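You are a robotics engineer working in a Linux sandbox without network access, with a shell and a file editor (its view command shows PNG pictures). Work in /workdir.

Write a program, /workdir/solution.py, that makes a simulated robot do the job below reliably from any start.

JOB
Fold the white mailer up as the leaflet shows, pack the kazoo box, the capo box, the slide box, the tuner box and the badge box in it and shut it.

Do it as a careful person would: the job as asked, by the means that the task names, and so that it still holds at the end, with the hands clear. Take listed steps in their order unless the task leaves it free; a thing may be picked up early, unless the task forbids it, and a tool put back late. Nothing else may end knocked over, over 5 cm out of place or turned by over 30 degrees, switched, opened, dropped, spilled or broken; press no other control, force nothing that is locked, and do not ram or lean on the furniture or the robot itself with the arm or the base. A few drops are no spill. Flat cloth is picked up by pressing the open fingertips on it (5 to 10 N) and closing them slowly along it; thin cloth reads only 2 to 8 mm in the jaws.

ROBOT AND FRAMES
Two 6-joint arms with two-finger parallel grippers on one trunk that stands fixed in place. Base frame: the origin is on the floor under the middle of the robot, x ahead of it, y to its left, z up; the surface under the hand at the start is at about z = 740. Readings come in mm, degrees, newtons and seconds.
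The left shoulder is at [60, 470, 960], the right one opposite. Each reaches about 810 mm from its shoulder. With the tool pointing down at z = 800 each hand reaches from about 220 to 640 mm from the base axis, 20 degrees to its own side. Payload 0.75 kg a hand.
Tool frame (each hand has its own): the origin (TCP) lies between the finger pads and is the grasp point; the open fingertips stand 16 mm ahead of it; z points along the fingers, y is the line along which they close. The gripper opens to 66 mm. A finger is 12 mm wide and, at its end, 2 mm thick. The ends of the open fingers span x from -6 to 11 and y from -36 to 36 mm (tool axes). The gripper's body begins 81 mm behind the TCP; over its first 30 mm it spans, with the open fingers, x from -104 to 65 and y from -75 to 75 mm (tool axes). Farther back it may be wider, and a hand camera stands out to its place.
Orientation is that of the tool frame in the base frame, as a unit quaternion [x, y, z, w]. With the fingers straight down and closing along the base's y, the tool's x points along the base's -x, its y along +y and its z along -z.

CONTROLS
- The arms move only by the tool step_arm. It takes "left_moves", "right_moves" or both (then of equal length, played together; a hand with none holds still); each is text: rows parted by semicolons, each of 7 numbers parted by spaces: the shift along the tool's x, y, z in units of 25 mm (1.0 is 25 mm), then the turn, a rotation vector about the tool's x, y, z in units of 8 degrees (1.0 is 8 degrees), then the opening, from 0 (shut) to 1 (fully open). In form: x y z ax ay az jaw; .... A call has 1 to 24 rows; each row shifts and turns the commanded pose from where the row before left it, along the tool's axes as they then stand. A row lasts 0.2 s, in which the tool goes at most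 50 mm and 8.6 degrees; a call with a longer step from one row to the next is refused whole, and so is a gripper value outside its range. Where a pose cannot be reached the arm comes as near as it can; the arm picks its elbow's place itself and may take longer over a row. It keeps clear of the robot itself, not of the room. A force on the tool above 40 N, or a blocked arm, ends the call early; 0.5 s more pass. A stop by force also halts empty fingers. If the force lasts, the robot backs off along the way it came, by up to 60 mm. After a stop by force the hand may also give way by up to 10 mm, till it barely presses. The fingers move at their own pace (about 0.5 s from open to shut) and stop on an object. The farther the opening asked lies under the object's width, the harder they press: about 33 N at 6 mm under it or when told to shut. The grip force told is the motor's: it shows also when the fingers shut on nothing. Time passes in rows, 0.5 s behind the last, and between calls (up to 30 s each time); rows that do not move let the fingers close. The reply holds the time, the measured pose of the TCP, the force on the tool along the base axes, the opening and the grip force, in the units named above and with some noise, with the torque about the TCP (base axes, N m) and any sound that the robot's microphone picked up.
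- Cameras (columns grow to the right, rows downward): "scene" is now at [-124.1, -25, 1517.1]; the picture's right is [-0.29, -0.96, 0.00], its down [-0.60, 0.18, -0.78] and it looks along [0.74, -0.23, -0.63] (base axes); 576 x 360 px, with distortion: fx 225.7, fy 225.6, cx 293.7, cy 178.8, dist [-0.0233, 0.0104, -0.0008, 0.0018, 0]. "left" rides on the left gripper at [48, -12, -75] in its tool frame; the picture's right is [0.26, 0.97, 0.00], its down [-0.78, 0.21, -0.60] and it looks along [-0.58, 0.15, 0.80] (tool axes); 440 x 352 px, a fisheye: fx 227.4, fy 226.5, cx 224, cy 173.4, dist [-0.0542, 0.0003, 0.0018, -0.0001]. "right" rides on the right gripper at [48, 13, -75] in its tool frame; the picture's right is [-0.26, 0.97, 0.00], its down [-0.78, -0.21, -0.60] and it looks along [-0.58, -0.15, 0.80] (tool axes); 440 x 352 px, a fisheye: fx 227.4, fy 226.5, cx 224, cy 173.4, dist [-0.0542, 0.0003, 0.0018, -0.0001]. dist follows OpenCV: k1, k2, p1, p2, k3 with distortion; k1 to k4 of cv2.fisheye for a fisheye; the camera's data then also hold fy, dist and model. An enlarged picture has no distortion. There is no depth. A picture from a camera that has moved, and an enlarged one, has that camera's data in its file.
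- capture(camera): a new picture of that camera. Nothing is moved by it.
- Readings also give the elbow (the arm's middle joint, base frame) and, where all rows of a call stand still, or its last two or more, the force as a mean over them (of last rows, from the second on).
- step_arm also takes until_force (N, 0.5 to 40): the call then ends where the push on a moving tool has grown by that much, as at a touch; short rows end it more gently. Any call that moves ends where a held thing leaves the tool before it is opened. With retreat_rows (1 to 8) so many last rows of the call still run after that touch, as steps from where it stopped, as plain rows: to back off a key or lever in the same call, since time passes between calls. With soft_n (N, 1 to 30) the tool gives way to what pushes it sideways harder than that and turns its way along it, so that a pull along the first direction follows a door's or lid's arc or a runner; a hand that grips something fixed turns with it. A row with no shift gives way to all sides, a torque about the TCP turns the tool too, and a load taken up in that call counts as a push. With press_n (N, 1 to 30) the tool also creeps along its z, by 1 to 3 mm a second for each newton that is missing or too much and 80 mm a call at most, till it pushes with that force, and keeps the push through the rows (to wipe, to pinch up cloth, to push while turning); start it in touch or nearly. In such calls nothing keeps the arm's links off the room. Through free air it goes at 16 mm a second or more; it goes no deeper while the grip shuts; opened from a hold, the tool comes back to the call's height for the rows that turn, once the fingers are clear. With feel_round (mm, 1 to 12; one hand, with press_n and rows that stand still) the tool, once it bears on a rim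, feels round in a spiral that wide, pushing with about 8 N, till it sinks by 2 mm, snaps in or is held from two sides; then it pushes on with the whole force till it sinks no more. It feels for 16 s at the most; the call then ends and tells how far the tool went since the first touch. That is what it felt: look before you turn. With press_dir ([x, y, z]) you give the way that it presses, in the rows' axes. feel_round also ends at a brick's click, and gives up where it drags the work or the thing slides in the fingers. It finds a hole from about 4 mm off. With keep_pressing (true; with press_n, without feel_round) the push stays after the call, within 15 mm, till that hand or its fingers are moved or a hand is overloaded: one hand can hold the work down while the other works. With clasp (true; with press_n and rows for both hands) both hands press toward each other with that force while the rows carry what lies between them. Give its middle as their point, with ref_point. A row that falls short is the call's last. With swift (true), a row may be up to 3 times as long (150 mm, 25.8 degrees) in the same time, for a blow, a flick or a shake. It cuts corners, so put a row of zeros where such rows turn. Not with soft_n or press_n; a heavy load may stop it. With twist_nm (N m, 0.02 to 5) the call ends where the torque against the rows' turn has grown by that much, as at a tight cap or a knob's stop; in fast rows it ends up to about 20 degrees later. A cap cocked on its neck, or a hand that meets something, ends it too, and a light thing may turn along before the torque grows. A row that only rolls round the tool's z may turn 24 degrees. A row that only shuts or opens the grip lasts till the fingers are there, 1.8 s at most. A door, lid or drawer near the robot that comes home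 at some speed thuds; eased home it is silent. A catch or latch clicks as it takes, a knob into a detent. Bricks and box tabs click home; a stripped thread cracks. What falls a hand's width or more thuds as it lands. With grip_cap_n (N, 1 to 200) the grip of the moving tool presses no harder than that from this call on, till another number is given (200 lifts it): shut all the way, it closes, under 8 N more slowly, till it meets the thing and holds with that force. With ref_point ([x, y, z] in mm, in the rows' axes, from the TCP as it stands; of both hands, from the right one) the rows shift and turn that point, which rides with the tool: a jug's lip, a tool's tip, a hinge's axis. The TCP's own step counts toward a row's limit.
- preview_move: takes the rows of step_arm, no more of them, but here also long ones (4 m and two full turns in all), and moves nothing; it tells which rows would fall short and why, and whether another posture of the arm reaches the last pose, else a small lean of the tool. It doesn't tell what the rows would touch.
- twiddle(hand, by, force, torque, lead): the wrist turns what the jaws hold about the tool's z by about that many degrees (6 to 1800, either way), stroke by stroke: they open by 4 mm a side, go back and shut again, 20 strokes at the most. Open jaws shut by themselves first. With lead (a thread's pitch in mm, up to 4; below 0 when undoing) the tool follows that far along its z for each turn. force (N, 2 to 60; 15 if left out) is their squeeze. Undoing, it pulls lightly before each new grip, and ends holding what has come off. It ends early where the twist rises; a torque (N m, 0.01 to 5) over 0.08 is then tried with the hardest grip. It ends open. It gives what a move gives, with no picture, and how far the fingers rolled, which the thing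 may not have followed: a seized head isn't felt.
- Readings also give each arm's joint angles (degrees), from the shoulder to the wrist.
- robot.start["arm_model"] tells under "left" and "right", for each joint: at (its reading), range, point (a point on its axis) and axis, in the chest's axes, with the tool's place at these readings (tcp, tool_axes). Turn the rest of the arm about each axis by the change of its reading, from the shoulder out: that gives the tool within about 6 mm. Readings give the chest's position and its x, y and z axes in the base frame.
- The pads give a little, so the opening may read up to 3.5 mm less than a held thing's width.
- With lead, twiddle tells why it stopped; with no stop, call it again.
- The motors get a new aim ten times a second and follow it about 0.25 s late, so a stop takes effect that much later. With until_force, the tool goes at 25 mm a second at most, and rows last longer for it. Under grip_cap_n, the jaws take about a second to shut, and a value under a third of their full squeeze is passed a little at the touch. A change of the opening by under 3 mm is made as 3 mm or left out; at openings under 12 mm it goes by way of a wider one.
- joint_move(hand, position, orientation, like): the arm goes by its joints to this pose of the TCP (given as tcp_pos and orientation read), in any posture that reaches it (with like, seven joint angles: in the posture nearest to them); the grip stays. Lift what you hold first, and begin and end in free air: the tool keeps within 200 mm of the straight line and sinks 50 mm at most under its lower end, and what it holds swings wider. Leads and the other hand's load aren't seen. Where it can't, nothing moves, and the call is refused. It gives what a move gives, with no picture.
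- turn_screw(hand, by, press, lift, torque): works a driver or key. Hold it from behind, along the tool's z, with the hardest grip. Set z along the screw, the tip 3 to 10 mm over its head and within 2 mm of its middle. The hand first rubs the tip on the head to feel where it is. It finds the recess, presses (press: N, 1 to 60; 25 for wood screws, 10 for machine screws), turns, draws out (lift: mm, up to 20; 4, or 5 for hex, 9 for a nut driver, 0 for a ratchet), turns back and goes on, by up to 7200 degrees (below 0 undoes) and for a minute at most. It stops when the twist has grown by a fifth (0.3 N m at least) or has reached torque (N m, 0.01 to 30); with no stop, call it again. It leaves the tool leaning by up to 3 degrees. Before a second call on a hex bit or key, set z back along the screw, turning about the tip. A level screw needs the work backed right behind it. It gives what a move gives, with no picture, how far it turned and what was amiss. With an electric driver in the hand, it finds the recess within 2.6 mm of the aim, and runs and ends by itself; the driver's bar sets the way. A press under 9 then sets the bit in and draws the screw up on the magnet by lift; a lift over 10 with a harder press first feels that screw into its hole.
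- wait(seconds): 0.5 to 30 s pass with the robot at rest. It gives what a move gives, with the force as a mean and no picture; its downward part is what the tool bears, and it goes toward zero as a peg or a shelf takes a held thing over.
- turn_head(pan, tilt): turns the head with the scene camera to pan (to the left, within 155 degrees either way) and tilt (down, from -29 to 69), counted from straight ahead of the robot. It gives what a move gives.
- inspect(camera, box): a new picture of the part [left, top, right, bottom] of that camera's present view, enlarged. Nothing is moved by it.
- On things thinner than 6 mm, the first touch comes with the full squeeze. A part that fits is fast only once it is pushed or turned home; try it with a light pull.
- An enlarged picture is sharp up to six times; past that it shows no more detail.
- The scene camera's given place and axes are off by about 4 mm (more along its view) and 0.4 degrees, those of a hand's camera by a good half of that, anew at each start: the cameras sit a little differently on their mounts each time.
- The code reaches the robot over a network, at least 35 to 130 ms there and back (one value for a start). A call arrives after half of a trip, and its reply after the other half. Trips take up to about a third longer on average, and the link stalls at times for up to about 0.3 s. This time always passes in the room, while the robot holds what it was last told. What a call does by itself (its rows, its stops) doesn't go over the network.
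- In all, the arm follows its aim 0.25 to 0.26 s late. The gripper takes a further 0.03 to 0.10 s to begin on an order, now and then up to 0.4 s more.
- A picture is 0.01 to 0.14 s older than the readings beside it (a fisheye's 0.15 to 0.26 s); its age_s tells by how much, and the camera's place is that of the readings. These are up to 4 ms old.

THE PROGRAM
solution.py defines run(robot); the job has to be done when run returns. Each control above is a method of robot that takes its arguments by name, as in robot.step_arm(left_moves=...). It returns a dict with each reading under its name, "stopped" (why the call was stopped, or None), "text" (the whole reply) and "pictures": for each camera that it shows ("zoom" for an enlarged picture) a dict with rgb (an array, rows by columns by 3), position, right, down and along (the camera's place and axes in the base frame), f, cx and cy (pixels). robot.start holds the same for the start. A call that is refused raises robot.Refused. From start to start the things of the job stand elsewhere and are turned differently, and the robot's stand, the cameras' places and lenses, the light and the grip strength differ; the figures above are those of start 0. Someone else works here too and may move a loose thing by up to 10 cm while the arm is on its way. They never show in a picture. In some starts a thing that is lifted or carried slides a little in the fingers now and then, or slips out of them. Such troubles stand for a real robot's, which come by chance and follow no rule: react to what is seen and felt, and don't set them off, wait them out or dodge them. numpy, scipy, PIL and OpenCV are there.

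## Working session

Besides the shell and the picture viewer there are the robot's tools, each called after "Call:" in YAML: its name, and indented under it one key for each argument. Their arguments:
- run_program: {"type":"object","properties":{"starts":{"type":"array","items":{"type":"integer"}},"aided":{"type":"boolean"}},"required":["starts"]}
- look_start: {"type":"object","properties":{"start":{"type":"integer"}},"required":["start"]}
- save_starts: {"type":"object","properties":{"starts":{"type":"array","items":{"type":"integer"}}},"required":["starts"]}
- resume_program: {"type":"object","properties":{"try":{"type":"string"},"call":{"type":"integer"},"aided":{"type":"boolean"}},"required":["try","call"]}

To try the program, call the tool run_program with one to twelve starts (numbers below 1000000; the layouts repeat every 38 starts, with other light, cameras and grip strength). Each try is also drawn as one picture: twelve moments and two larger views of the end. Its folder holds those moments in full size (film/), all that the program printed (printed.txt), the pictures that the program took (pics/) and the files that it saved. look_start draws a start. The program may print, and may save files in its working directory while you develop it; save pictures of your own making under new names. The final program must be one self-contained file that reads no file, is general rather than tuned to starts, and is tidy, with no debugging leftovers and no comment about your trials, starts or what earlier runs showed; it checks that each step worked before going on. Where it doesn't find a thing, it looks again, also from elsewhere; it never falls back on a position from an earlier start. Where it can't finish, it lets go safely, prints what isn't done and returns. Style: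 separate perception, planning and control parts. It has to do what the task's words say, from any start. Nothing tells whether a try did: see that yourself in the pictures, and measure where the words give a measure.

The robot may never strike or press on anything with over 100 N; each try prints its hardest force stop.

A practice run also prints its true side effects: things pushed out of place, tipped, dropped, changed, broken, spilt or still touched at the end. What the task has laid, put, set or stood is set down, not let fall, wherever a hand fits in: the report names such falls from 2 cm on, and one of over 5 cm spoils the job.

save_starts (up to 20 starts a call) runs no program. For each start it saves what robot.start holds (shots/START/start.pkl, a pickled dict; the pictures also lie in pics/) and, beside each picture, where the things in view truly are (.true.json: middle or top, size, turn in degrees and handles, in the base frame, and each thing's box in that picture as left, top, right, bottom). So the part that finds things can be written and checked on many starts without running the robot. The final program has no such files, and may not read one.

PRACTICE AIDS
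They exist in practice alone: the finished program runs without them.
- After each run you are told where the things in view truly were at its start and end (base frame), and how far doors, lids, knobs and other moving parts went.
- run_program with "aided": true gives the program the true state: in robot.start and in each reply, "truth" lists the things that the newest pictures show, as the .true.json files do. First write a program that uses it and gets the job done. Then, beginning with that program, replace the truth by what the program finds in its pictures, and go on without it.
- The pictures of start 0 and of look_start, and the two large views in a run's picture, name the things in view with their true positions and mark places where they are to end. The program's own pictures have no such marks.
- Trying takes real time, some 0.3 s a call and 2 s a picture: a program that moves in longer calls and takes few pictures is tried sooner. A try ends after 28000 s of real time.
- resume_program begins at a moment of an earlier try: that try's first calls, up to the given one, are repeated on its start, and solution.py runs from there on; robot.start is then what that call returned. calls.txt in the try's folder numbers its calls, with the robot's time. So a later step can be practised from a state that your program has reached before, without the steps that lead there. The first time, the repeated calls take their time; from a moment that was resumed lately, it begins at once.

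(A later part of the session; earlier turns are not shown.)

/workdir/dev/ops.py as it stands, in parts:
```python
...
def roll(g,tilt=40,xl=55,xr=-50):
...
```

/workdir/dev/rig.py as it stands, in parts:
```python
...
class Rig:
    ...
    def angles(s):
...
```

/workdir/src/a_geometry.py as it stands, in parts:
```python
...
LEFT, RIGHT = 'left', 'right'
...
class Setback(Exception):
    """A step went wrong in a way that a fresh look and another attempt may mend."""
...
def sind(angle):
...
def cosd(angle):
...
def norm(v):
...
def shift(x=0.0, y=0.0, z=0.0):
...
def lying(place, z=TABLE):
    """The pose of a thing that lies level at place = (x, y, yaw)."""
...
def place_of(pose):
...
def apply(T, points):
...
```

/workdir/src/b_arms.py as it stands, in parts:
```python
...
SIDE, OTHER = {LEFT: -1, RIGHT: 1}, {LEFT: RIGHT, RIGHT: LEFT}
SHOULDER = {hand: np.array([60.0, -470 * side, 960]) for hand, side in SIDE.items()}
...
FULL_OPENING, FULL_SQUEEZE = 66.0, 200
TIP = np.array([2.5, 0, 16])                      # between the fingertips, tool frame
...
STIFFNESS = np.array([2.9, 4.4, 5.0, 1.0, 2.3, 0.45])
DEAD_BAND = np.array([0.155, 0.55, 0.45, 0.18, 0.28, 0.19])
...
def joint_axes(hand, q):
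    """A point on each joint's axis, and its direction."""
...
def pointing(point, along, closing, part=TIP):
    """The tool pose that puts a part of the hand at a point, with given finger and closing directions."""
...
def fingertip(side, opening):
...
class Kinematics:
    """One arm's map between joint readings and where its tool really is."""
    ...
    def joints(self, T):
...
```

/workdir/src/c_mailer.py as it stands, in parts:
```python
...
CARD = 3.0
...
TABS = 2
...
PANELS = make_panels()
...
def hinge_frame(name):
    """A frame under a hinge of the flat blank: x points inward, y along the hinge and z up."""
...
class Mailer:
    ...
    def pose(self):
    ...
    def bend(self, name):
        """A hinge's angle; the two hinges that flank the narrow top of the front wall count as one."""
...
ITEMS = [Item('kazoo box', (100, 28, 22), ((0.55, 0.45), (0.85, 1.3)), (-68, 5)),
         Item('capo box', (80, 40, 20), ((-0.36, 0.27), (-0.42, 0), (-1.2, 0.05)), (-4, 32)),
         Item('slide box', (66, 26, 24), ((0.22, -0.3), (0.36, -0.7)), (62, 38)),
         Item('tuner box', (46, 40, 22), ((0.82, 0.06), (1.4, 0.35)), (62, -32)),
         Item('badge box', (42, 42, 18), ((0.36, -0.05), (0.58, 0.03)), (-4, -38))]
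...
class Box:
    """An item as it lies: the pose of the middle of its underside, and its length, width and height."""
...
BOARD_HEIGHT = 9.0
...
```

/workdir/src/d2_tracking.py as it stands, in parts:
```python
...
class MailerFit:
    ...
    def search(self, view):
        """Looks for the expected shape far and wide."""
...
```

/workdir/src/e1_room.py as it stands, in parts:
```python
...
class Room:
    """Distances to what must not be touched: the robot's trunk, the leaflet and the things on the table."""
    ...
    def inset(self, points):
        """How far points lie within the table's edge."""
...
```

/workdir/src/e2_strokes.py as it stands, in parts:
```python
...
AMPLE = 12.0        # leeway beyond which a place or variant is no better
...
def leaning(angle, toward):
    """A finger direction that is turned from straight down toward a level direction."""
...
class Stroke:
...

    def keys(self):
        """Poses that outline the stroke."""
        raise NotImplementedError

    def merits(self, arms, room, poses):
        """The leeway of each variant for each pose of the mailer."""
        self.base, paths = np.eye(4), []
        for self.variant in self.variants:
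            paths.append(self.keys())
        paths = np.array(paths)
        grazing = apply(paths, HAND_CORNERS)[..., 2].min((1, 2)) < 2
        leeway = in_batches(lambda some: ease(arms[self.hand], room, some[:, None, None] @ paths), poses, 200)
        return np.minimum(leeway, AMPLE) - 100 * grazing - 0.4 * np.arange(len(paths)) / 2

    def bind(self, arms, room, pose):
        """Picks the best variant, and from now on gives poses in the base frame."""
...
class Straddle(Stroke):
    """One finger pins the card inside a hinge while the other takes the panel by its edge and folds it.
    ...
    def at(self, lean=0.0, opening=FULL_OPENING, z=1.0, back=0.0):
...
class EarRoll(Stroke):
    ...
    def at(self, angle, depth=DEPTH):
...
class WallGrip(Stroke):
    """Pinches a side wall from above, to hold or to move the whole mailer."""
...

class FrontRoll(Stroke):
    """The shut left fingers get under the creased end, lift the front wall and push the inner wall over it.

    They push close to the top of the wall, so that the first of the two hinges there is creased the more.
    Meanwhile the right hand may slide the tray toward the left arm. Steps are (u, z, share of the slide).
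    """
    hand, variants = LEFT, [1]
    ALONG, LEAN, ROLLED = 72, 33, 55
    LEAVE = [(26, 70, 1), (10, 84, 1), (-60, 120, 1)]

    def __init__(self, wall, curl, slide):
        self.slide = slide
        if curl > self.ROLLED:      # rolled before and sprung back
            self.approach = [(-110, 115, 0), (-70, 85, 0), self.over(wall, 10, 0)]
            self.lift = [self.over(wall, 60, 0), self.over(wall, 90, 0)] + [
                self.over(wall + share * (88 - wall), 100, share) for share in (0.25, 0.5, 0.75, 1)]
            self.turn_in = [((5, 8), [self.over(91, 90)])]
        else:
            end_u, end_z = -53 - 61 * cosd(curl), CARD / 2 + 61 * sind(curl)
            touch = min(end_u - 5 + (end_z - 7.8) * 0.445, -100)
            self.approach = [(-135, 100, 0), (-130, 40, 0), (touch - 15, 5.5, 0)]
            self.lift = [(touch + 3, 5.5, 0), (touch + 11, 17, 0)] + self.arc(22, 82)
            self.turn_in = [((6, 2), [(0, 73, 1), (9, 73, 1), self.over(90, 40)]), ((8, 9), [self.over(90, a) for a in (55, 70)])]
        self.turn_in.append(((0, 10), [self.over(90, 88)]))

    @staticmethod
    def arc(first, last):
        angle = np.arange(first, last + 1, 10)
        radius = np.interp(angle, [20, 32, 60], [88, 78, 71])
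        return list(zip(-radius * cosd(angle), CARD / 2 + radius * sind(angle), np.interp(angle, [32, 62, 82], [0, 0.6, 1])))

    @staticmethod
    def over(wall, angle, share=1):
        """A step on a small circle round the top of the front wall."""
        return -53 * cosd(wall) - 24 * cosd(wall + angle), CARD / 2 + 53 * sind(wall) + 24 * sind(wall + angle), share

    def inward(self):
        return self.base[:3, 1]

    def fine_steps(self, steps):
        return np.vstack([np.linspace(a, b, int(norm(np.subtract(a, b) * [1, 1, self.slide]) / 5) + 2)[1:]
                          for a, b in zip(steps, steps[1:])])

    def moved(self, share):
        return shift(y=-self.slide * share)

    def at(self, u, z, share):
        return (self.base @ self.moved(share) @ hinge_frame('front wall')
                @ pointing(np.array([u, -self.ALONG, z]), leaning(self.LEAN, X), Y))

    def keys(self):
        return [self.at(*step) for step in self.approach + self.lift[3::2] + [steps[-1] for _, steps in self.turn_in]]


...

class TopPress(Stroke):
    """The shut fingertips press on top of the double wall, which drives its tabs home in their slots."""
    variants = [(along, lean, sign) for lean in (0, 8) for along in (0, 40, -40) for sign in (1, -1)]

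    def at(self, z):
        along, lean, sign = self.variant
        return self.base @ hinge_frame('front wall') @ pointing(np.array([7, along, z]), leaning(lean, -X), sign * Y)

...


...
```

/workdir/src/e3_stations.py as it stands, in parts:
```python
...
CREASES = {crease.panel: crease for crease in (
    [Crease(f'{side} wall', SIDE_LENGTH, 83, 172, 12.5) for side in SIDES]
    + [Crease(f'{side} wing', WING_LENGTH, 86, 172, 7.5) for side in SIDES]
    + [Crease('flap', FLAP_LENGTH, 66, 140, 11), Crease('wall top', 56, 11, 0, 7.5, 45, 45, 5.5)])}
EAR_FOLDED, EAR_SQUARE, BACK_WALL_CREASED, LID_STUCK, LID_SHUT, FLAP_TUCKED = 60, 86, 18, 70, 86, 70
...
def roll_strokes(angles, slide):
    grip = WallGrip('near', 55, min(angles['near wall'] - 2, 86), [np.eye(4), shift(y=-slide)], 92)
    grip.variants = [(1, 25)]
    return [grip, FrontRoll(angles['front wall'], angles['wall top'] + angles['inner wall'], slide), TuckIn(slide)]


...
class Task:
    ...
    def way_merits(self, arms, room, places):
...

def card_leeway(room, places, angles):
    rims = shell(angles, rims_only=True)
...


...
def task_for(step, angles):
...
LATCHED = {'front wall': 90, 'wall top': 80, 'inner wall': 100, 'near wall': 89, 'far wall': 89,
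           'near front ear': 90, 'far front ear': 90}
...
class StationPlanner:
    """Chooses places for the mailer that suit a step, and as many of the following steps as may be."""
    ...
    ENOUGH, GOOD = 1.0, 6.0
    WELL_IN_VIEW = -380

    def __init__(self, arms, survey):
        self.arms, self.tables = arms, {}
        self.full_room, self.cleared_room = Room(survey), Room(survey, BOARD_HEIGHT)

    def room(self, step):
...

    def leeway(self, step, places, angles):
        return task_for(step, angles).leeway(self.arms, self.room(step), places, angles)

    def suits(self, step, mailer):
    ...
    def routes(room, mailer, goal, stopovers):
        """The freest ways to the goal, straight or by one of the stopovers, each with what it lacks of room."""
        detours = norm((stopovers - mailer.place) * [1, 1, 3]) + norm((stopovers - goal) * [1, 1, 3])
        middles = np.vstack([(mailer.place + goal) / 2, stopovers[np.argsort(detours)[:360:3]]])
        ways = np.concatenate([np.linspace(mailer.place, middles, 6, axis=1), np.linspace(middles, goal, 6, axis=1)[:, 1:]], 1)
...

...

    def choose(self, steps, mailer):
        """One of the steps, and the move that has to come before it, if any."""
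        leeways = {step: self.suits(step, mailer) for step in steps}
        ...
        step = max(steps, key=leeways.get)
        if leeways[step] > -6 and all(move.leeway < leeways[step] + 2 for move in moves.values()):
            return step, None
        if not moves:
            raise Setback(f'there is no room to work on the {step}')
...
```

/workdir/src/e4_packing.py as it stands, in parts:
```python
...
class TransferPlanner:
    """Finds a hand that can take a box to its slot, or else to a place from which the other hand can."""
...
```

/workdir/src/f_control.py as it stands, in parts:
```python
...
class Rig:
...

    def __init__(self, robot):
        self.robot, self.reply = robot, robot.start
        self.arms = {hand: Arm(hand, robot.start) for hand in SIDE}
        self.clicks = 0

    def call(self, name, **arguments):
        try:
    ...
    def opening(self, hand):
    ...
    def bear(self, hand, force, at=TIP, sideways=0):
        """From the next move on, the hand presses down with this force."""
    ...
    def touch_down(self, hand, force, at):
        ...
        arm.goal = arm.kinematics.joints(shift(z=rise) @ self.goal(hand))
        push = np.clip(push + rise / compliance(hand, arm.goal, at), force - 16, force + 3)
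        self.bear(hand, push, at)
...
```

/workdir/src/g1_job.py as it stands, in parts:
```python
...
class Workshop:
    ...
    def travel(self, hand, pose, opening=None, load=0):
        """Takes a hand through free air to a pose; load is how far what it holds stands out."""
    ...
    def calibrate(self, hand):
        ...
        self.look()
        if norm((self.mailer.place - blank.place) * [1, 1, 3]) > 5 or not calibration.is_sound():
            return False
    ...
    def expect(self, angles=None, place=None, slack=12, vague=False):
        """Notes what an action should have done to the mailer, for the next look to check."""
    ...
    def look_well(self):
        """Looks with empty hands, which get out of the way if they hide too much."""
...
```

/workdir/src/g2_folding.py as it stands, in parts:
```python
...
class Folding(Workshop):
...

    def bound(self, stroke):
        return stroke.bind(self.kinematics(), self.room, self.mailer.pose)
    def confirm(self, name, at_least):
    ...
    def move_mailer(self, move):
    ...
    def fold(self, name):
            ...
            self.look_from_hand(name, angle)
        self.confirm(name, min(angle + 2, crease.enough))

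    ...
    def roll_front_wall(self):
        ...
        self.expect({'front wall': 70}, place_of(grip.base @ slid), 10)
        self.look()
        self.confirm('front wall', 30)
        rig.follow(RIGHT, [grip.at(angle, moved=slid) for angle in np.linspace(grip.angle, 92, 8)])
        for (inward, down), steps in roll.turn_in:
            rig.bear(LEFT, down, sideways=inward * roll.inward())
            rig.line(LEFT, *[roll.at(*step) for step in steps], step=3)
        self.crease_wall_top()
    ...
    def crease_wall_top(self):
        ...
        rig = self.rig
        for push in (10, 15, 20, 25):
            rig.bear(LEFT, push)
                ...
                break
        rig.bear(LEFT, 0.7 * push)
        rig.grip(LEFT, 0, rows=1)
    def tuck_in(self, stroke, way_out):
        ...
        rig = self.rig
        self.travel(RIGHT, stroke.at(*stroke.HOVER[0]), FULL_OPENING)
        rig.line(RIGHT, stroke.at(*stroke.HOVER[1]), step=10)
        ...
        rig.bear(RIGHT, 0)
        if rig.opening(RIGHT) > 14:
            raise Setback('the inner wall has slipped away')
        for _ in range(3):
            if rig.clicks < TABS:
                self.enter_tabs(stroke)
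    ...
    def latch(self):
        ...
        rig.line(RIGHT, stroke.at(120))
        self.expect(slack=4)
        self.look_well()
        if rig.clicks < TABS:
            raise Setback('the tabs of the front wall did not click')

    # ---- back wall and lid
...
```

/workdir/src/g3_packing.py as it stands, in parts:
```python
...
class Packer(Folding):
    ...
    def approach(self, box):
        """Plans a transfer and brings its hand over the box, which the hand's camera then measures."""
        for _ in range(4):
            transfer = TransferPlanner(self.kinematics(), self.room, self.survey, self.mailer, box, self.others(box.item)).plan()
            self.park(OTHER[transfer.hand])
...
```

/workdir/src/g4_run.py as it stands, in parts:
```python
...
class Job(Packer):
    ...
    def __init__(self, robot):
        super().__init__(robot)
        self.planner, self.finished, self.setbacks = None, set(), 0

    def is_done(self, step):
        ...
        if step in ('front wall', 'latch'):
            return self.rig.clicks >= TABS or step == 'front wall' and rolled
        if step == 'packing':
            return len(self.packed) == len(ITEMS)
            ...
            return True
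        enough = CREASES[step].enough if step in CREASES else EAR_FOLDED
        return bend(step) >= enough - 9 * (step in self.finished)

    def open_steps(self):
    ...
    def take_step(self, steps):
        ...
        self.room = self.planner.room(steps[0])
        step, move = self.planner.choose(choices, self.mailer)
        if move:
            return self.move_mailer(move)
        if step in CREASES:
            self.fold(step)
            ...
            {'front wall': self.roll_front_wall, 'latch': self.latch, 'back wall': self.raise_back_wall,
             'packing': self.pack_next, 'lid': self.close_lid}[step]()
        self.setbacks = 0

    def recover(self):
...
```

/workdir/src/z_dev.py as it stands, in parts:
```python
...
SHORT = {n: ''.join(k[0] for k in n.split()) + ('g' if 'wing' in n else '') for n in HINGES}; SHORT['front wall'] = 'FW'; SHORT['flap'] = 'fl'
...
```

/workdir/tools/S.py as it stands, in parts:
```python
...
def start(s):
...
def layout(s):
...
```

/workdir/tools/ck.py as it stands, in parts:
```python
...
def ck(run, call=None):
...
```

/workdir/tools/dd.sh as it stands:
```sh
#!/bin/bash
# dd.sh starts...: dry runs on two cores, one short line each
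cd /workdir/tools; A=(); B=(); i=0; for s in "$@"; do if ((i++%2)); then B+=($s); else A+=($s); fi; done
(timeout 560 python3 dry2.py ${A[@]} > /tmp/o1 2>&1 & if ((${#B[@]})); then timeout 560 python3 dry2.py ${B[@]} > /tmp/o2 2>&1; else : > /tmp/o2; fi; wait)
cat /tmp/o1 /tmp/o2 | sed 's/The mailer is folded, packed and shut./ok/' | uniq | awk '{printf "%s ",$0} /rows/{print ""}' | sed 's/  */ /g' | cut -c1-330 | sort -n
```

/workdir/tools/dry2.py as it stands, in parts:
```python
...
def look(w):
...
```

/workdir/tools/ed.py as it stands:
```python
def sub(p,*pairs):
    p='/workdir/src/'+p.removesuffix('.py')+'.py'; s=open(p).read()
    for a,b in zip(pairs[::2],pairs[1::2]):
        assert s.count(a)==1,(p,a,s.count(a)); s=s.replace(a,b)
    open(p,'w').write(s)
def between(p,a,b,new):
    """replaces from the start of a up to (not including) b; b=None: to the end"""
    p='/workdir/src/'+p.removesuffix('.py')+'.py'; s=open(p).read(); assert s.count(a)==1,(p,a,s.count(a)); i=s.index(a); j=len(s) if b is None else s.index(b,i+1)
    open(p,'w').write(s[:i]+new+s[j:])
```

```bash
cd /workdir/tools; cat dry2.py; cat ck.py
```

```text
"""runs the job on the kinematic fake: every expectation comes true"""
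from S import *
import S, fake
D='/tmp/dry'+sys.argv[1]; os.makedirs(D,exist_ok=True); os.chdir(D)
def prepare(w):
    p,w.survey,o=layout(s); w.room=Room(w.survey); w.mailer=Mailer(p); w.scene=Shot(w.rig.robot.start['pictures']['scene']); DEV['boxes']=o['boxes']
    for h in SIDE: w.rig.anchor(h); w.rig.line(h, shift(290 - w.rig.goal(h)[0, 3], -60 * SIDE[h], 30) @ w.rig.goal(h), step=30)
    w.park(RIGHT,LEFT)
def look(w):
    w.doubt=Doubt(); return True
def locate(w,item,hand=None):
    if item.name not in w.boxes:
        t=start(s)[1][item.name]; w.boxes[item.name]=Box(item,lying([*t['centre'][:2],t['yaw']],749),np.array(item.size,float))
    return w.boxes[item.name]
Packer.locate=locate; Workshop.look_from_hand=lambda *a:None; Packer.check_held=lambda *a:None
Rig.touch_down=lambda *a:(-2.,15.); Job.MOST_ROUNDS=90; Folding.seat_tabs=lambda w,s:setattr(w.rig,'clicks',2); Folding.level=lambda *a:-2.3; Job.prepare=prepare; Workshop.look=look; Rig.settle=lambda *a:None; Rig.pose=Rig.goal; Job.take_step=S._take
_nm=StationPlanner.next_move
def nm(self,step,m):
    r=_nm(self,step,m); note("move?",step,r and (round(r.worth,1),round(r.leeway,1),type(r.stroke).__name__,getattr(r.stroke,"name",""),r.stroke.variant,r.stroke.merits(self.arms,self.room(step),m.pose[None]).max().round(1),r.stroke.bind(self.arms,self.room(step),m.pose) and "")); return r
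StationPlanner.next_move=nm
for s in map(int,sys.argv[1:]):
    if os.path.exists('notes.txt'): os.remove('notes.txt')
    r=fake.Fake(s); t=time.time(); DEV['n']=0; print(s,end=' '); run(r); print('  ',' '.join(l.split()[3][0]+l.split()[5] for l in open('notes.txt') if l.startswith('  pick')),'rows',r.rows,'calls',DEV['n'],'%.0fs'%(time.time()-t),flush=True)
from S import *
def ck(run, call=None):
    D=f'/workdir/runs/{run}/'; C=unpickle_all(D+'ck.pkl'); n,state,arms,clicks,dev=[c for c in C if call is None or c[0]==call][-1]
    sv,scene=pickle.load(open(D+'fixed.pkl','rb'))
    class W: pass
    w=W(); w.__dict__.update(state); w.arms=arms; w.kin={h:a.kinematics for h,a in arms.items()}; w.survey=sv; w.scene=scene; w.clicks=clicks; w.dev=dev; w.n=n
    return w
```

```bash
cd /workdir/tools; export OMP_NUM_THREADS=1; cat > /tmp/p.py <<'E'
from S import *
import re
K={h:Kinematics(h) for h in SIDE}; room=Room()
rows=[]
for f in sorted(glob.glob('/workdir/runs/0[789]*/notes.txt')):
    if int(f.split('/')[3][:3])<76: continue
    L=open(f).read().split('\n'); place=None; ang={}
    for i,l in enumerate(L):
        m=re.match(r'  look \d+ \((-?\d+),(-?\d+),([\d.]+)\) (.*)',l)
        if m:
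            place=np.array(m.groups()[:3],float)
            for k,v in re.findall(r'(\w+)=(-?\d+)',m.group(4).split('ERR')[0]): ang[k]=int(v)
        m=re.match(r'fold (.*) @',l)
        if m and place is not None:
            name=m.group(1); a0=ang.get(SHORT[name],0); j=i+1; blk=[]
            while j<len(L) and not re.match(r'fold|move_|roll|raise|end|pack',L[j]): blk.append(L[j]); j+=1
            b='\n'.join(blk); t=re.search(r'rise (\S+) push (\S+) reads (\S+) in (\d)',b); a1=re.findall(SHORT[name]+r'=(-?\d+)',b)
            if not t: continue
            s=Straddle(CREASES[name],a0).bind(K,room,lying(place)); q=K[RIGHT].joints(s.at())
            o,ax=joint_axes(RIGHT,q); p=apply(s.at(),TIP); J=np.vstack([np.cross(ax,p-o).T/1000,ax.T]); Fi=np.linalg.inv(J.T)*(DEAD_BAND*STIFFNESS)
            rows.append((norm((p-SHOULDER[RIGHT])[:2]),np.abs(Fi[2]).sum(),np.abs(Fi[0]).sum(),f.split('/')[3],name,a0,(int(a1[-1]) if a1 else a0)-a0,t.groups(),'STOP' if 'STOP' in b else ''))
for kind,sel in (('flat',lambda r:r[5]<7),('lift',lambda r:7<=r[5]<43),('push',lambda r:r[5]>=43)):
    R=sorted(r for r in rows if sel(r) and 'wall' in r[4] and r[4]!='wall top'); print(kind,len(R))
    print(' | '.join('%.0f f%.0f a%d+%d p%s r%s%s'%(r[0],r[1],r[5],r[6],r[7][1],r[7][2],' STOP' if r[8] else '') for r in R))
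E
PYTHONPATH=$PYTHONPATH:. python3 /tmp/p.py
```

```text
flat 21
215 f16 a0+0 p15 r26 | 216 f15 a0+0 p31 r35 STOP | 216 f15 a0+14 p28 r34 STOP | 220 f15 a0+12 p25 r28 | 260 f12 a0+11 p21 r27 | 262 f12 a0+14 p22 r28 | 286 f11 a0+14 p26 r27 STOP | 295 f11 a0+15 p25 r30 | 295 f11 a0+0 p28 r27 STOP | 338 f9 a0+10 p25 r30 | 343 f9 a3+8 p25 r27 | 347 f9 a0+14 p27 r28 | 349 f9 a5+9 p23 r27 | 352 f9 a0+3 p24 r30 | 352 f9 a0+5 p22 r27 | 432 f7 a0+14 p22 r26 | 432 f7 a0+15 p25 r30 | 512 f6 a0+14 p28 r29 | 512 f6 a0+13 p26 r28 | 534 f6 a0+12 p28 r30 | 535 f6 a0+13 p30 r28
lift 39
216 f15 a20+13 p20 r24 | 216 f15 a33+23 p23 r21 | 217 f15 a12+16 p19 r24 | 219 f16 a28+22 p26 r21 | 220 f15 a14+6 p26 r30 | 268 f12 a11+16 p16 r23 | 270 f12 a14+15 p13 r21 | 277 f11 a27+11 p21 r25 | 280 f11 a29+11 p16 r23 | 284 f11 a38+21 p15 r21 | 291 f11 a40+21 p23 r22 | 292 f11 a14+15 p23 r22 | 297 f10 a15+15 p17 r21 | 301 f10 a29+11 p23 r22 STOP | 310 f10 a30+24 p19 r26 | 319 f10 a40+21 p22 r23 | 320 f9 a28+27 p21 r24 | 326 f9 a29+26 p19 r22 | 333 f9 a11+17 p21 r23 | 340 f9 a14+15 p18 r22 | 340 f9 a10+16 p15 r23 | 347 f9 a14+18 p23 r26 | 351 f9 a26+27 p22 r23 | 355 f9 a32+19 p19 r21 | 410 f8 a31+13 p19 r28 STOP | 415 f7 a30+13 p19 r24 | 424 f7 a15+16 p20 r25 | 427 f7 a14+16 p18 r22 | 487 f6 a30+11 p18 r22 STOP | 492 f6 a41+24 p19 r21 | 494 f6 a40+25 p21 r22 | 500 f6 a13+17 p21 r24 | 502 f6 a14+16 p20 r22 | 506 f6 a30+11 p22 r23 | 507 f6 a27+13 p21 r24 | 507 f6 a28+15 p21 r23 | 507 f6 a41+18 p21 r22 | 523 f6 a13+15 p24 r24 | 523 f6 a12+15 p17 r22
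push 27
235 f14 a56+23 p20 r18 | 242 f13 a50+26 p18 r19 STOP | 244 f13 a50+0 p19 r19 STOP | 257 f12 a79+6 p22 r20 STOP | 290 f10 a75+9 p15 r19 | 304 f9 a55+23 p16 r18 | 305 f10 a59+20 p19 r18 | 310 f9 a55+20 p11 r19 | 312 f10 a61+17 p19 r17 | 319 f10 a77+6 p19 r18 STOP | 321 f9 a76+9 p20 r21 | 330 f9 a78+5 p15 r18 STOP | 332 f9 a54+23 p16 r22 | 336 f8 a53+23 p17 r17 | 342 f9 a61+17 p17 r18 | 347 f8 a44+9 p15 r22 | 373 f9 a53+24 p20 r20 | 379 f8 a51+25 p16 r18 | 393 f8 a43+33 p16 r17 | 399 f8 a77+7 p18 r18 | 467 f7 a65+15 p13 r18 | 469 f7 a80+3 p16 r20 | 472 f7 a83+2 p16 r19 | 472 f7 a65+13 p20 r23 | 483 f6 a59+18 p14 r17 | 486 f6 a43+31 p15 r18 | 492 f6 a74+9 p19 r20
```

```bash
cd /workdir/tools; export OMP_NUM_THREADS=1; cat > /tmp/p.py <<'E'
from ck import *
w=ck('097_start6',219); P=StationPlanner(w.kin,w.survey); room=P.full_room
t=task_for('near wall',w.mailer.angles); pl=P.PLACES
cl=card_leeway(room,pl,w.mailer.angles); ins=room.inset(apply(lying(pl),t.footing)).min(1)/2
hm=t.way_merits(w.kin,room,pl).max(0); L=np.minimum(np.minimum(cl,ins),hm)
xs=np.unique(pl[:,0]); ys=np.unique(pl[:,1])
print('   ',*['%11d'%x for x in xs[5:12]])
for y in ys[::2]:
    row=[]
    for x in xs[5:12]:
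        k=np.where((pl[:,0]==x)&(pl[:,1]==y))[0]; i=k[L[k].argmax()]; row.append('%3d:%3.0f%4.0f'%(pl[i,2],cl[i],hm[i]))
    print(int(y),*row)
print(w.survey.leaflet)
E
PYTHONPATH=$PYTHONPATH:. python3 /tmp/p.py
```

```text
            365         380         395         410         425         440         455
-510 154: -7  -6 166: -4  -6 178:  1  -3 178: -9   4 178:-16   5 178:-23   7 178:-29   8
-480 160: -6 -11 172:  1  -8 178:  1  -3 178: -7   3 178:-14   4 178:-21   5 178:-27   7
-450 160: -9 -11 172: -4  -8 178: -4  -3 178:-11   4 178:-18   6 178:-24   7 184:-27   7
-420 208:-12  -5 190:  4  -8 184: -4  -3 184: -9   4 184:-15   5 184:-21   7 184:-27   8
-390 202: -4 -10 196: -7  -6 190:  1  -1 190: -7   4 190:-14   5 196:-19   7 196:-21   9
-360 202: -8 -10 196: -6  -6 190: -4  -0 190:-10   4 190:-17   8 190:-23   9 196:-28   8
-330 202:-16 -10 190:  1  -8 190: -7  -0 190:-14   4 190:-20  10 190:-25  10 190:-29   4
-300 196: -6 -16 190: -4  -8 190:-10  -0 190:-17   5 190:-23  11 190:-29   7 190:-34   1
-270 196:-11 -16 190: -6  -8 184:-12  -3 184:-19   5 184:-25  10 184:-31   5 184:-33  -0
-240 196:-14 -16 184: -8 -10 184:-11  -3 184:-18   5 184:-25   8 184:-31   2 184:-37  -4
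-210 160:-14 -11 172: -9  -8 184:-16  -3 184:-20   5 184:-25   5 178:-30  -0 178:-36  -6
-180 190:-12 -18 184:-12 -10 178:-14  -3 172:-19   7 172:-24   5 166:-29   1 160:-35  -3
-150 154:-19  -6 154:-19   2 160:-19   4 160:-19  10 160:-23   4 154:-26   2 154:-32  -4
-120 154:-19  -6 154:-19   2 154:-19   9 154:-19   6 160:-19   3 160:-22  -4 154:-27  -7
-90 154:-19  -6 154:-19   2 154:-19   6 154:-19   7 154:-19   2 154:-22  -2 166:-27  -7
[ 619.7 -316.5  -74.7]
```

View /workdir/runs/097_start6/film.png

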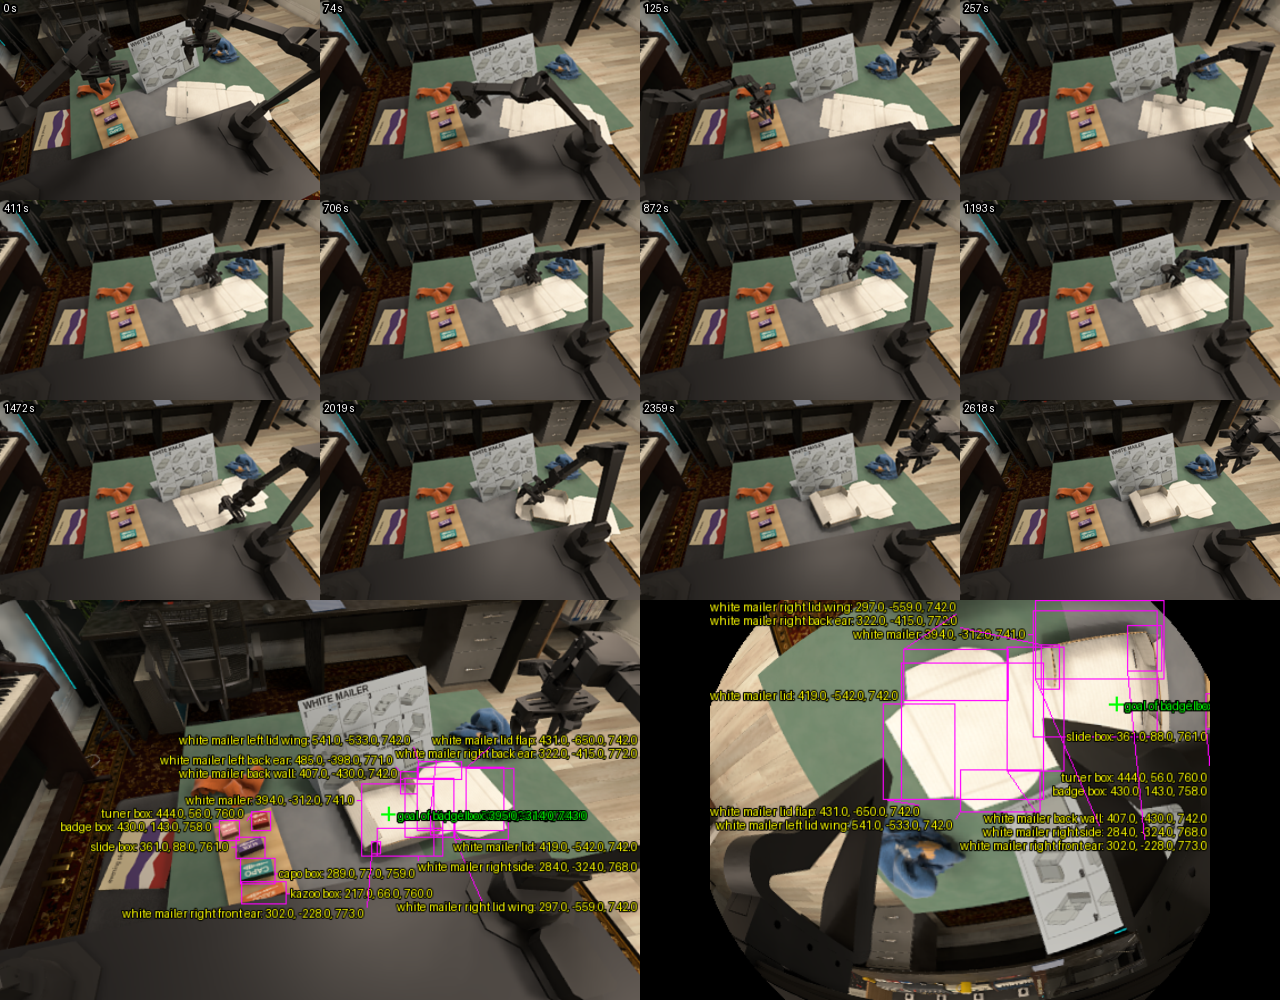

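```bash
cd /workdir/tools; export OMP_NUM_THREADS=1; cat > /tmp/e.py <<'E'
from ed import *
between('e2_strokes','class FrontRoll(Stroke):','class TopPress(Stroke):','''class FrontRoll(Stroke):
    """The shut left fingers get under the creased end, lift the front wall and push the inner wall over it.

    They push close to the top of the wall, so that the first of the two hinges there is creased the more.
    Meanwhile the right hand may slide the tray toward the left arm. Steps are (u, z, share of the slide).
    """
    hand, variants = LEFT, [1]
    ALONG, LEAN = 78, 33
    LEAVE = [(28, 70, 1), (10, 84, 1), (-60, 120, 1)]

    def __init__(self, wall, curl, slide):
        self.slide, self.sprung_back = slide, wall > 30 and curl > 55
        if self.sprung_back:
            self.approach = [(-120, 100, 0), (-90, 40, 0), self.behind(wall - 22, 0)]
            self.lift = [self.behind(wall + share * (92 - wall), share) for share in (0, 0.25, 0.5, 0.75, 1)]
            self.turn_in = [((6, 0), [(-4, 50, 1)]), ((7, 5), [(0, 57, 1), (10, 59, 1)]), ((7, 8), [self.over(80)])]
        else:
            end_u, end_z = -53 - 61 * cosd(curl), CARD / 2 + 61 * sind(curl)
            touch = min(end_u - 5 + (end_z - 7.8) * 0.445, -100)
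            self.approach = [(-135, 100, 0), (-130, 40, 0), (touch - 15, 5.5, 0)]
            self.lift = [(touch + 3, 5.5, 0), (touch + 11, 17, 0)] + self.arc(22, 82)
            self.turn_in = [((6, 2), [(0, 73, 1), (9, 74, 1), self.over(42)]), ((8, 9), [self.over(55), self.over(70)])]
        self.turn_in.append(((0, 10), [self.over(88)]))

    @staticmethod
    def arc(first, last):
        angle = np.arange(first, last + 1, 10)
        radius = np.interp(angle, [20, 32, 60], [88, 78, 71])
        return list(zip(-radius * cosd(angle), CARD / 2 + radius * sind(angle), np.interp(angle, [32, 62, 82], [0, 0.6, 1])))

    @staticmethod
    def behind(wall, share):
        """A step at the outer face of the front wall."""
        return -42 * cosd(wall) - 6 * sind(wall), CARD / 2 + 42 * sind(wall) - 6 * cosd(wall), share

    @staticmethod
    def over(angle):
        """A step on a small circle round the top of the upright wall."""
        return 28 * sind(angle), CARD / 2 + 53 + 28 * cosd(angle), 1

    def inward(self):
        return self.base[:3, 1]

    def fine_steps(self, steps):
        return np.vstack([np.linspace(a, b, int(norm(np.subtract(a, b) * [1, 1, self.slide]) / 5) + 2)[1:]
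                          for a, b in zip(steps, steps[1:])])

    def moved(self, share):
        return shift(y=-self.slide * share)

    def at(self, u, z, share):
        return (self.base @ self.moved(share) @ hinge_frame('front wall')
                @ pointing(np.array([u, -self.ALONG, z]), leaning(self.LEAN, X), Y))

    def keys(self):
        lift = self.lift[::2] if self.sprung_back else self.lift[3::2]
        return [self.at(*step) for step in self.approach + lift + [steps[-1] for _, steps in self.turn_in]]


class TuckIn(Stroke):
    """Straddles the front wall and draws the inner wall down against it, while the outer finger backs the wall up.

    Steps are (u, z, lean, opening).
    """
    variants = [-1]
    ALONG = -66
    HOVER = [(60, 125, 15, 56), (37, 78, 3, 56)]
    LAND = [(37, 78, 3, 56), (37, 54, 3, 56), (35, 44, 2, 46), (32, 34, 1, 38), (29, 25, 0, 32)]
    DRAW = [(29, 25, 0, 32), (22, 16, 0, 25), (9, 12, 0, 9)]

    def __init__(self, slide=0):
        self.moved = shift(y=-slide)

    def at(self, u, z, lean, opening):
        return self.base @ self.moved @ hinge_frame('front wall') @ pointing(
            np.array([u, -self.ALONG, z]), leaning(lean, -X), self.variant * X, fingertip(self.variant, opening))

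    def rebase(self, pose):
        self.base, self.moved = pose, np.eye(4)

    def astride(self, u, z):
        return self.at(u, z, 0, -1)

    def path(self, steps):
        """The poses and openings for one row after the other."""
        steps = np.vstack([np.linspace(a, b, 5)[1:] for a, b in zip(steps, steps[1:])])
        return [self.at(*step) for step in steps], steps[:, 3]

    def wedged(self, lean):
        """The inner fingertip at the foot of the inner wall, and the outer finger against the top of the front wall."""
        return self.at(9, 11, lean, 9 * cosd(lean) + 44 * sind(lean))

    def keys(self):
        return [self.at(*step) for step in self.HOVER + self.DRAW[::2]] + [self.astride(14, 100), self.wedged(20)]


''')
sub('e3_stations','''    grip = WallGrip('near', 55, min(angles['near wall'] - 2, 86), [np.eye(4), shift(y=-slide)], 92)
    grip.variants = [(1, 25)]
    return [grip, FrontRoll(angles['front wall'], angles['wall top'] + angles['inner wall'], slide), TuckIn(slide)]
''','''    roll = FrontRoll(angles['front wall'], angles['wall top'] + angles['inner wall'], slide)
    grip = WallGrip('near', 55, 89 if roll.sprung_back else min(angles['near wall'] - 2, 86), [np.eye(4), shift(y=-slide)], 92)
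    grip.variants = [(1, 25)]
    return [grip, roll, TuckIn(slide)]
''',
'''        self.arms, self.tables = arms, {}
''','''        self.arms, self.tables, self.failures = arms, {}, []
''',
'''        return task_for(step, angles).leeway(self.arms, self.room(step), places, angles)
''','''        """The leeway for a step at each place; less of it near places where that step has failed."""
        leeway = task_for(step, angles).leeway(self.arms, self.room(step), places, angles)
        failed = sum(apart(places, place) < 25 for name, place in self.failures if name == step)
        return np.where(failed, np.minimum(leeway, np.maximum(np.minimum(leeway, 4) - 2 * failed, -4)), leeway)
''',
'''        detours = norm((stopovers - mailer.place) * [1, 1, 3]) + norm((stopovers - goal) * [1, 1, 3])
''','''        detours = apart(stopovers, mailer.place) + apart(stopovers, goal)
''',
'''        if leeways[step] > -6 and all(move.leeway < leeways[step] + 2 for move in moves.values()):
            return step, None
''','''        futile = [move.leeway < leeways[step] + 2 or apart(move.place, mailer.place) < 9 for move in moves.values()]
        if leeways[step] > -8 and (all(futile) or moved >= self.MOST_MOVES):
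            return step, None
''',
'''    def choose(self, steps, mailer):
        """One of the steps, and the move that has to come before it, if any."""''','''    def choose(self, steps, mailer, moved):
        """One of the steps, and the move that has to come before it, if any; moved counts the moves just made."""''',
'''    WELL_IN_VIEW = -380
''','''    WELL_IN_VIEW, MOST_MOVES = -380, 3
''',
'''def card_leeway(room, places, angles):''','''def apart(places, place):
    """Millimetres between places of the mailer, a degree counting for three."""
    return norm((places - place) * [1, 1, 3])


def card_leeway(room, places, angles):''')
sub('g1_job','if norm((self.mailer.place - blank.place) * [1, 1, 3]) > 5 or','if apart(self.mailer.place, blank.place) > 5 or')
sub('e2_strokes','''    def keys(self):
        steps = [step for step in self.path if step[0] < 47]''','''    def merits(self, arms, room, poses):
        """Close to the shoulder the joints' friction takes up much of the push that a flat panel needs."""
        reach = norm((poses @ self.hinge)[:, :2, 3] - SHOULDER[RIGHT][:2])[:, None]
        return np.minimum(super().merits(arms, room, poses), (reach - 240) / 10 if self.flat else AMPLE)

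    def keys(self):
        steps = [step for step in self.path if step[0] < 47]''')
sub('f_control','force - 16, force + 3)','force - 9, force + 1)')
sub('g2_folding','''    def bound(self, stroke):''','''    def __init__(self, robot):
        super().__init__(robot)
        self.wanted = {name: CREASES[name].enough if name in CREASES else EAR_FOLDED for name in PANELS}
        self.finished, self.latch_presses = set(), 0

    def bound(self, stroke):''',
'min(angle + 2, crease.enough))','min(angle + 2, self.wanted[name]))',
'''        self.look()
        self.confirm('front wall', 30)
''','''        self.look()
        if self.mailer.bend('front wall') < 30:
            self.wanted['wall top'] = min(self.wanted['wall top'] + 8, 30)
            self.finished.discard('wall top')
            raise Setback('the fingers did not get under the front wall')
''',
'for push in (10, 15, 20, 25):','for push in (12, 17, 22):',
'rig.bear(LEFT, 0.7 * push)','rig.bear(LEFT, max(0.7 * push, 12))',
'''self.travel(RIGHT, stroke.at(*stroke.HOVER[0]), FULL_OPENING)''','''self.travel(RIGHT, stroke.at(*stroke.HOVER[0]), stroke.HOVER[0][3])''',
'''        if rig.opening(RIGHT) > 14:
''','''        if not 4 < rig.opening(RIGHT) < 30:
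''',
'''        for _ in range(3):
            if rig.clicks < TABS:''','''        for _ in range(4):
            if rig.clicks < TABS:''',
'''        self.expect(slack=4)
        self.look_well()
        if rig.clicks < TABS:
            raise Setback('the tabs of the front wall did not click')
''','''        self.latch_presses += 1
        self.expect(slack=4)
        self.look_well()
        self.confirm('front wall', 80)
''')
sub('g4_run','''self.planner, self.finished, self.setbacks = None, set(), 0''','''self.planner, self.setbacks, self.moves = None, 0, 0''',
'''            return self.rig.clicks >= TABS or step == 'front wall' and rolled
''','''            return self.rig.clicks >= TABS or rolled and (step == 'front wall' or self.latch_presses >= 3)
''',
'''        enough = CREASES[step].enough if step in CREASES else EAR_FOLDED
        return bend(step) >= enough - 9 * (step in self.finished)
''','''        return bend(step) >= self.wanted[step] - 9 * (step in self.finished)
''',
'''        step, move = self.planner.choose(choices, self.mailer)
        if move:
            return self.move_mailer(move)
        if step in CREASES:''','''        step, move = self.planner.choose(choices, self.mailer, self.moves)
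        self.moves = self.moves + 1 if move else 0
        if move:
            return self.move_mailer(move)
        attempt = step, self.mailer.place
        try:
            self.do(step)
        except Setback:
            self.planner.failures.append(attempt)
            raise
        self.setbacks = 0

    def do(self, step):
        if step in CREASES:''',
'''[step]()
        self.setbacks = 0
''','''[step]()
''')
E
PYTHONPATH=$PYTHONPATH:. python3 /tmp/e.py; sed -i "s/Folding.seat_tabs=lambda w,s:setattr(w.rig,'clicks',2);/_et=Folding.enter_tabs; Folding.enter_tabs=lambda w,s:(_et(w,s),setattr(w.rig,'clicks',2)); _op=Rig.opening; Rig.opening=lambda r,h:max(_op(r,h),8*(sys._getframe(1).f_code.co_name=='tuck_in'));/" dry2.py; cat fake.py; ./dd.sh 6 11 0 21 3 24
```

```text
"""a kinematic stand-in for the robot"""
from S import *
class Fake:
    class Refused(Exception): pass
    def __init__(s,st):
        s.start,s.T=start(st); s.P={h:read_pose(s.start,h) for h in SIDE}; s.rows=0; s.open={h:66. for h in SIDE}; s.sag=True
    def rep(s):
        r=dict(s.start); r['text']=''
        for h in SIDE:
            q=joint_angles(h,s.P[h]); assert np.isfinite(q).all(),('unreachable command',h); r[h+'_opening']=s.open[h]
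            r[h+'_tcp_pos']=s.P[h][:3,3]; r[h+'_orientation']=Rotation.from_matrix(s.P[h][:3,:3]).as_quat(); r[h+'_joint angles']=np.insert(q,2,0)
        r['pictures']=dict(s.start['pictures'],zoom=s.start['pictures']['scene']); return r
    def step_arm(s,**k):
        for h in SIDE:
            for row in (k.get(h+'_moves') or '').split(';'):
                if row:
                    v=np.array(row.split(),float); assert norm(v[:3])<2 and norm(v[3:6])<1.075,row
                    s.P[h]=s.P[h]@frame(turn(v[3:6]*8),v[:3]*25); s.rows+=1; s.open[h]=v[6]*66
                    q=joint_angles(h,s.P[h]); assert (q>JOINT_LOW).all() and (q<JOINT_HIGH).all(),('command beyond limits',h,q)
        return s.rep()
    def joint_move(s,hand,position,orientation,like=None):
        s.P[hand]=frame(Rotation.from_quat(orientation).as_matrix(),position); return s.rep()
    def __getattr__(s,n): return lambda **k: s.rep()
0 ok r45 r45 l0 r0 l0 r12 l12 r12 rows 5457 calls 527 20s 
3 ok r12 l0 r12 l0 r0 l0 r0 l0 r0 rows 5325 calls 518 21s 
6 ok r12 r12 r24 r35 l0 r12 rows 5407 calls 529 30s 
11 ok r35 l0 r0 l0 r0 l12 r12 l35 r0 rows 5449 calls 531 22s 
21 ok l0 r12 l0 r0 r24 r0 r12 rows 5248 calls 512 18s 
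24 ok l0 r12 l0 r0 l0 r0 l0 r12 l0 r0 rows 5364 calls 530 25s 
```

```bash
cd /workdir/tools; export OMP_NUM_THREADS=1; cat ../src/d3_boxes.py | sed -n 1,60p; sed -n 120,165p ../src/c_mailer.py; cat > /tmp/p.py <<'E'
from S import *
K={h:Kinematics(h) for h in SIDE}
for s in range(38):
    p,sv,o=layout(s); T=start(s)[1]; room=Room(sv,BOARD_HEIGHT)
    if not all(i.name in T for i in ITEMS): print(s,'missing'); continue
    B=[Box(i,lying([*T[i.name]['centre'][:2],T[i.name]['yaw']],748),np.array(i.size,float)) for i in ITEMS]
    m=Mailer(np.array([420,-420,180.]),{**LATCHED}); out=[]
    for k,b in enumerate(B):
        tp=TransferPlanner(K,room,sv,m,b,B[k+1:]); r=max((tp.merits(h,b.pose[None]).max(),h) for h in SIDE)
        if r[0]<4: out.append('%s (%.0f,%.0f,%.0f) %s %.1f'%(b.item.name[:5],*place_of(b.pose),r[1][0],r[0]))
    if out: print(s,*out,sep=' | ')
E
PYTHONPATH=$PYTHONPATH:. python3 /tmp/p.py
```

```text
# ======================================================================================================
# Perception: the boxes
# ======================================================================================================
# A tint is a range of colours, given by a line through pairs of log(red / green) and log(green / blue).

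SURROUNDINGS = {'felt, grey and wood': ((-0.21, 0.15), (0, 0), (0.15, 0.25), (0.3, 0.8)),
                'shaded card': ((0, 0), (0.12, 0.08)), 'blue cloth': ((-0.2, -0.25), (-0.7, -0.6))}
CUBE_EDGES = np.array([np.roll([0, a, b], axis) for axis in range(3) for a in (-1, 1) for b in (-1, 1)], float)


def tint_mask(shot, white, tint):
    """How surely each pixel is nearer to one tint than to all others, from 0 to 1."""
    chroma = -np.diff(np.log(cv2.GaussianBlur(shot.rgb, (0, 0), 0.7) / white + 0.03), axis=2)

    def distance(*tints):
        pieces = [(first, np.subtract(last, first)) for line in tints for first, last in zip(line, line[1:])]
        return np.min([norm(chroma - first - np.clip((chroma - first) @ along / (along @ along), 0, 1)[..., None] * along)
                       for first, along in pieces], 0)

    others = [*SURROUNDINGS.values(), *(item.tint for item in ITEMS if item.tint != tint)]
    return np.clip(0.5 + (distance(*others) - distance(tint)) / 0.12, 0, 1).astype(np.float32)


def panels_before(shot, mailer, point):
    """The pixels in which the mailer's panels would hide things near a point."""
    mask = np.zeros(shot.rgb.shape[:2], np.uint8)
    for panel, pose in zip(PANELS.values(), panel_frames(mailer)):
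        if np.prod(apply(inverse(pose), [point, shot.pose[:3, 3]])[:, 2]) < 0:
            corners = shot.project(apply(pose, np.c_[panel.outline, np.full(len(panel.outline), CARD / 2)]))
            cv2.fillPoly(mask, [np.clip(corners, -1e4, 1e4).astype(np.int32)], 1)
    return cv2.dilate(mask, np.ones((7, 7)))


class BoxFinder:
    """Finds an item in a picture by its tint and its edges."""

    def __init__(self, view, item, mailer, board, others):
        self.shot, self.item, self.mailer, self.board, self.others = view.shot, item, mailer, board, others
        mask = tint_mask(view.shot, view.white, item.tint)
        self.patches = cv2.morphologyEx((mask > 0.5).astype(np.uint8), cv2.MORPH_OPEN, np.ones((3, 3)))
        self.free = np.maximum(view.looks[..., 3], self.patches)
        self.solid = cv2.morphologyEx(mask, cv2.MORPH_CLOSE, np.ones((11, 11)))
        self.tones = np.log(cv2.GaussianBlur(view.shot.rgb, (0, 0), 0.7) + 25)
        self.eye, self.layers = view.shot.pose[:3, 3], {}

    def floors(self, point):
        """The heights on which a box near a point may rest: the ground there, and the tops of other boxes."""
        cell = tuple(np.clip(map_cells(point), 0, np.array(self.board.shape) - 1).astype(int))
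        in_tray = label_at(LABELS, apply(inverse(self.mailer.pose), point)) == 0
        tops = [other.skin()[:, 2].max() for other in self.others if norm((other.skin() - point)[:, :2]).min() < 25]
        return [TABLE + (CARD if in_tray else BOARD_HEIGHT * self.board[cell])] + sorted(tops)[-1:]

    def seeds(self):
        """Points at half a box's height behind the largest patches of the tint."""
        _, _, stats, centres = cv2.connectedComponentsWithStats(cv2.morphologyEx(self.patches, cv2.MORPH_CLOSE, np.ones((7, 7))))
        points = grid(span(100, 1000, 4), span(-900, 700, 4), [TABLE + 16])
        pixels, seeds = self.shot.project(points), []
        for label in 1 + np.argsort(-stats[1:, cv2.CC_STAT_AREA])[:4]:
            point = points[norm(pixels - centres[label]).argmin()]
            if 250 < stats[label, cv2.CC_STAT_AREA] * (norm(point - self.eye) / self.shot.picture['f']) ** 2 < 9000:
        return self.angles[name] + (self.angles['inner wall'] if name == 'wall top' else 0)


def rest_angle(overbend):
    """The angle to which a hinge springs back."""
    return 0.56 * (overbend - 14)


@dataclass
class Item:
    name: str
    size: tuple
    tint: tuple
    slot: tuple             # where it goes in the mailer, its long side along y


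ITEMS = [Item('kazoo box', (100, 28, 22), ((0.55, 0.45), (0.85, 1.3)), (-68, 5)),
         Item('capo box', (80, 40, 20), ((-0.36, 0.27), (-0.42, 0), (-1.2, 0.05)), (-4, 32)),
         Item('slide box', (66, 26, 24), ((0.22, -0.3), (0.36, -0.7)), (62, 38)),
         Item('tuner box', (46, 40, 22), ((0.82, 0.06), (1.4, 0.35)), (62, -32)),
         Item('badge box', (42, 42, 18), ((0.36, -0.05), (0.58, 0.03)), (-4, -38))]


@dataclass
class Box:
    """An item as it lies: the pose of the middle of its underside, and its length, width and height."""
    item: Item
    pose: np.ndarray
    size: np.ndarray

    def skin(self):
        return apply(self.pose, grid(*[span(-s / 2, s / 2, 7) for s in self.size[:2]], span(0, self.size[2], 12)))

    def distance_from(self, other):
        """How far its corners lie from those of another."""
        mine, theirs = (apply(box.pose, grid((-0.5, 0.5), (-0.5, 0.5), [0]) * box.size)[:, :2] for box in (self, other))
        return norm(mine[:, None] - theirs).min(1).max()

    def turned_like(self, other):
        """The same box, described by whichever of its equal poses is nearest to another's."""
        poses = self.pose @ frame(spin(2, np.arange(0, 360, 90)))
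        return Box(self.item, poses[norm(turn_vector(inverse(other.pose) @ poses)).argmin()], other.size)


BOARD_HEIGHT = 9.0
LEAFLET_FACE = np.array([(-210, -96, 0), (210, -96, 0), (210, 45, 265), (-210, 45, 265.0)])
0 | kazoo (610,35,231) r -3.0 | capo  (556,84,224) r -3.5
2 | slide (554,110,31) l 2.2 | badge (627,61,30) l 2.0
4 | kazoo (527,74,224) r 2.2
6 | kazoo (217,66,102) r -5.4
18 | tuner (559,23,93) l -0.6
19 | kazoo (557,14,276) l 2.0
```

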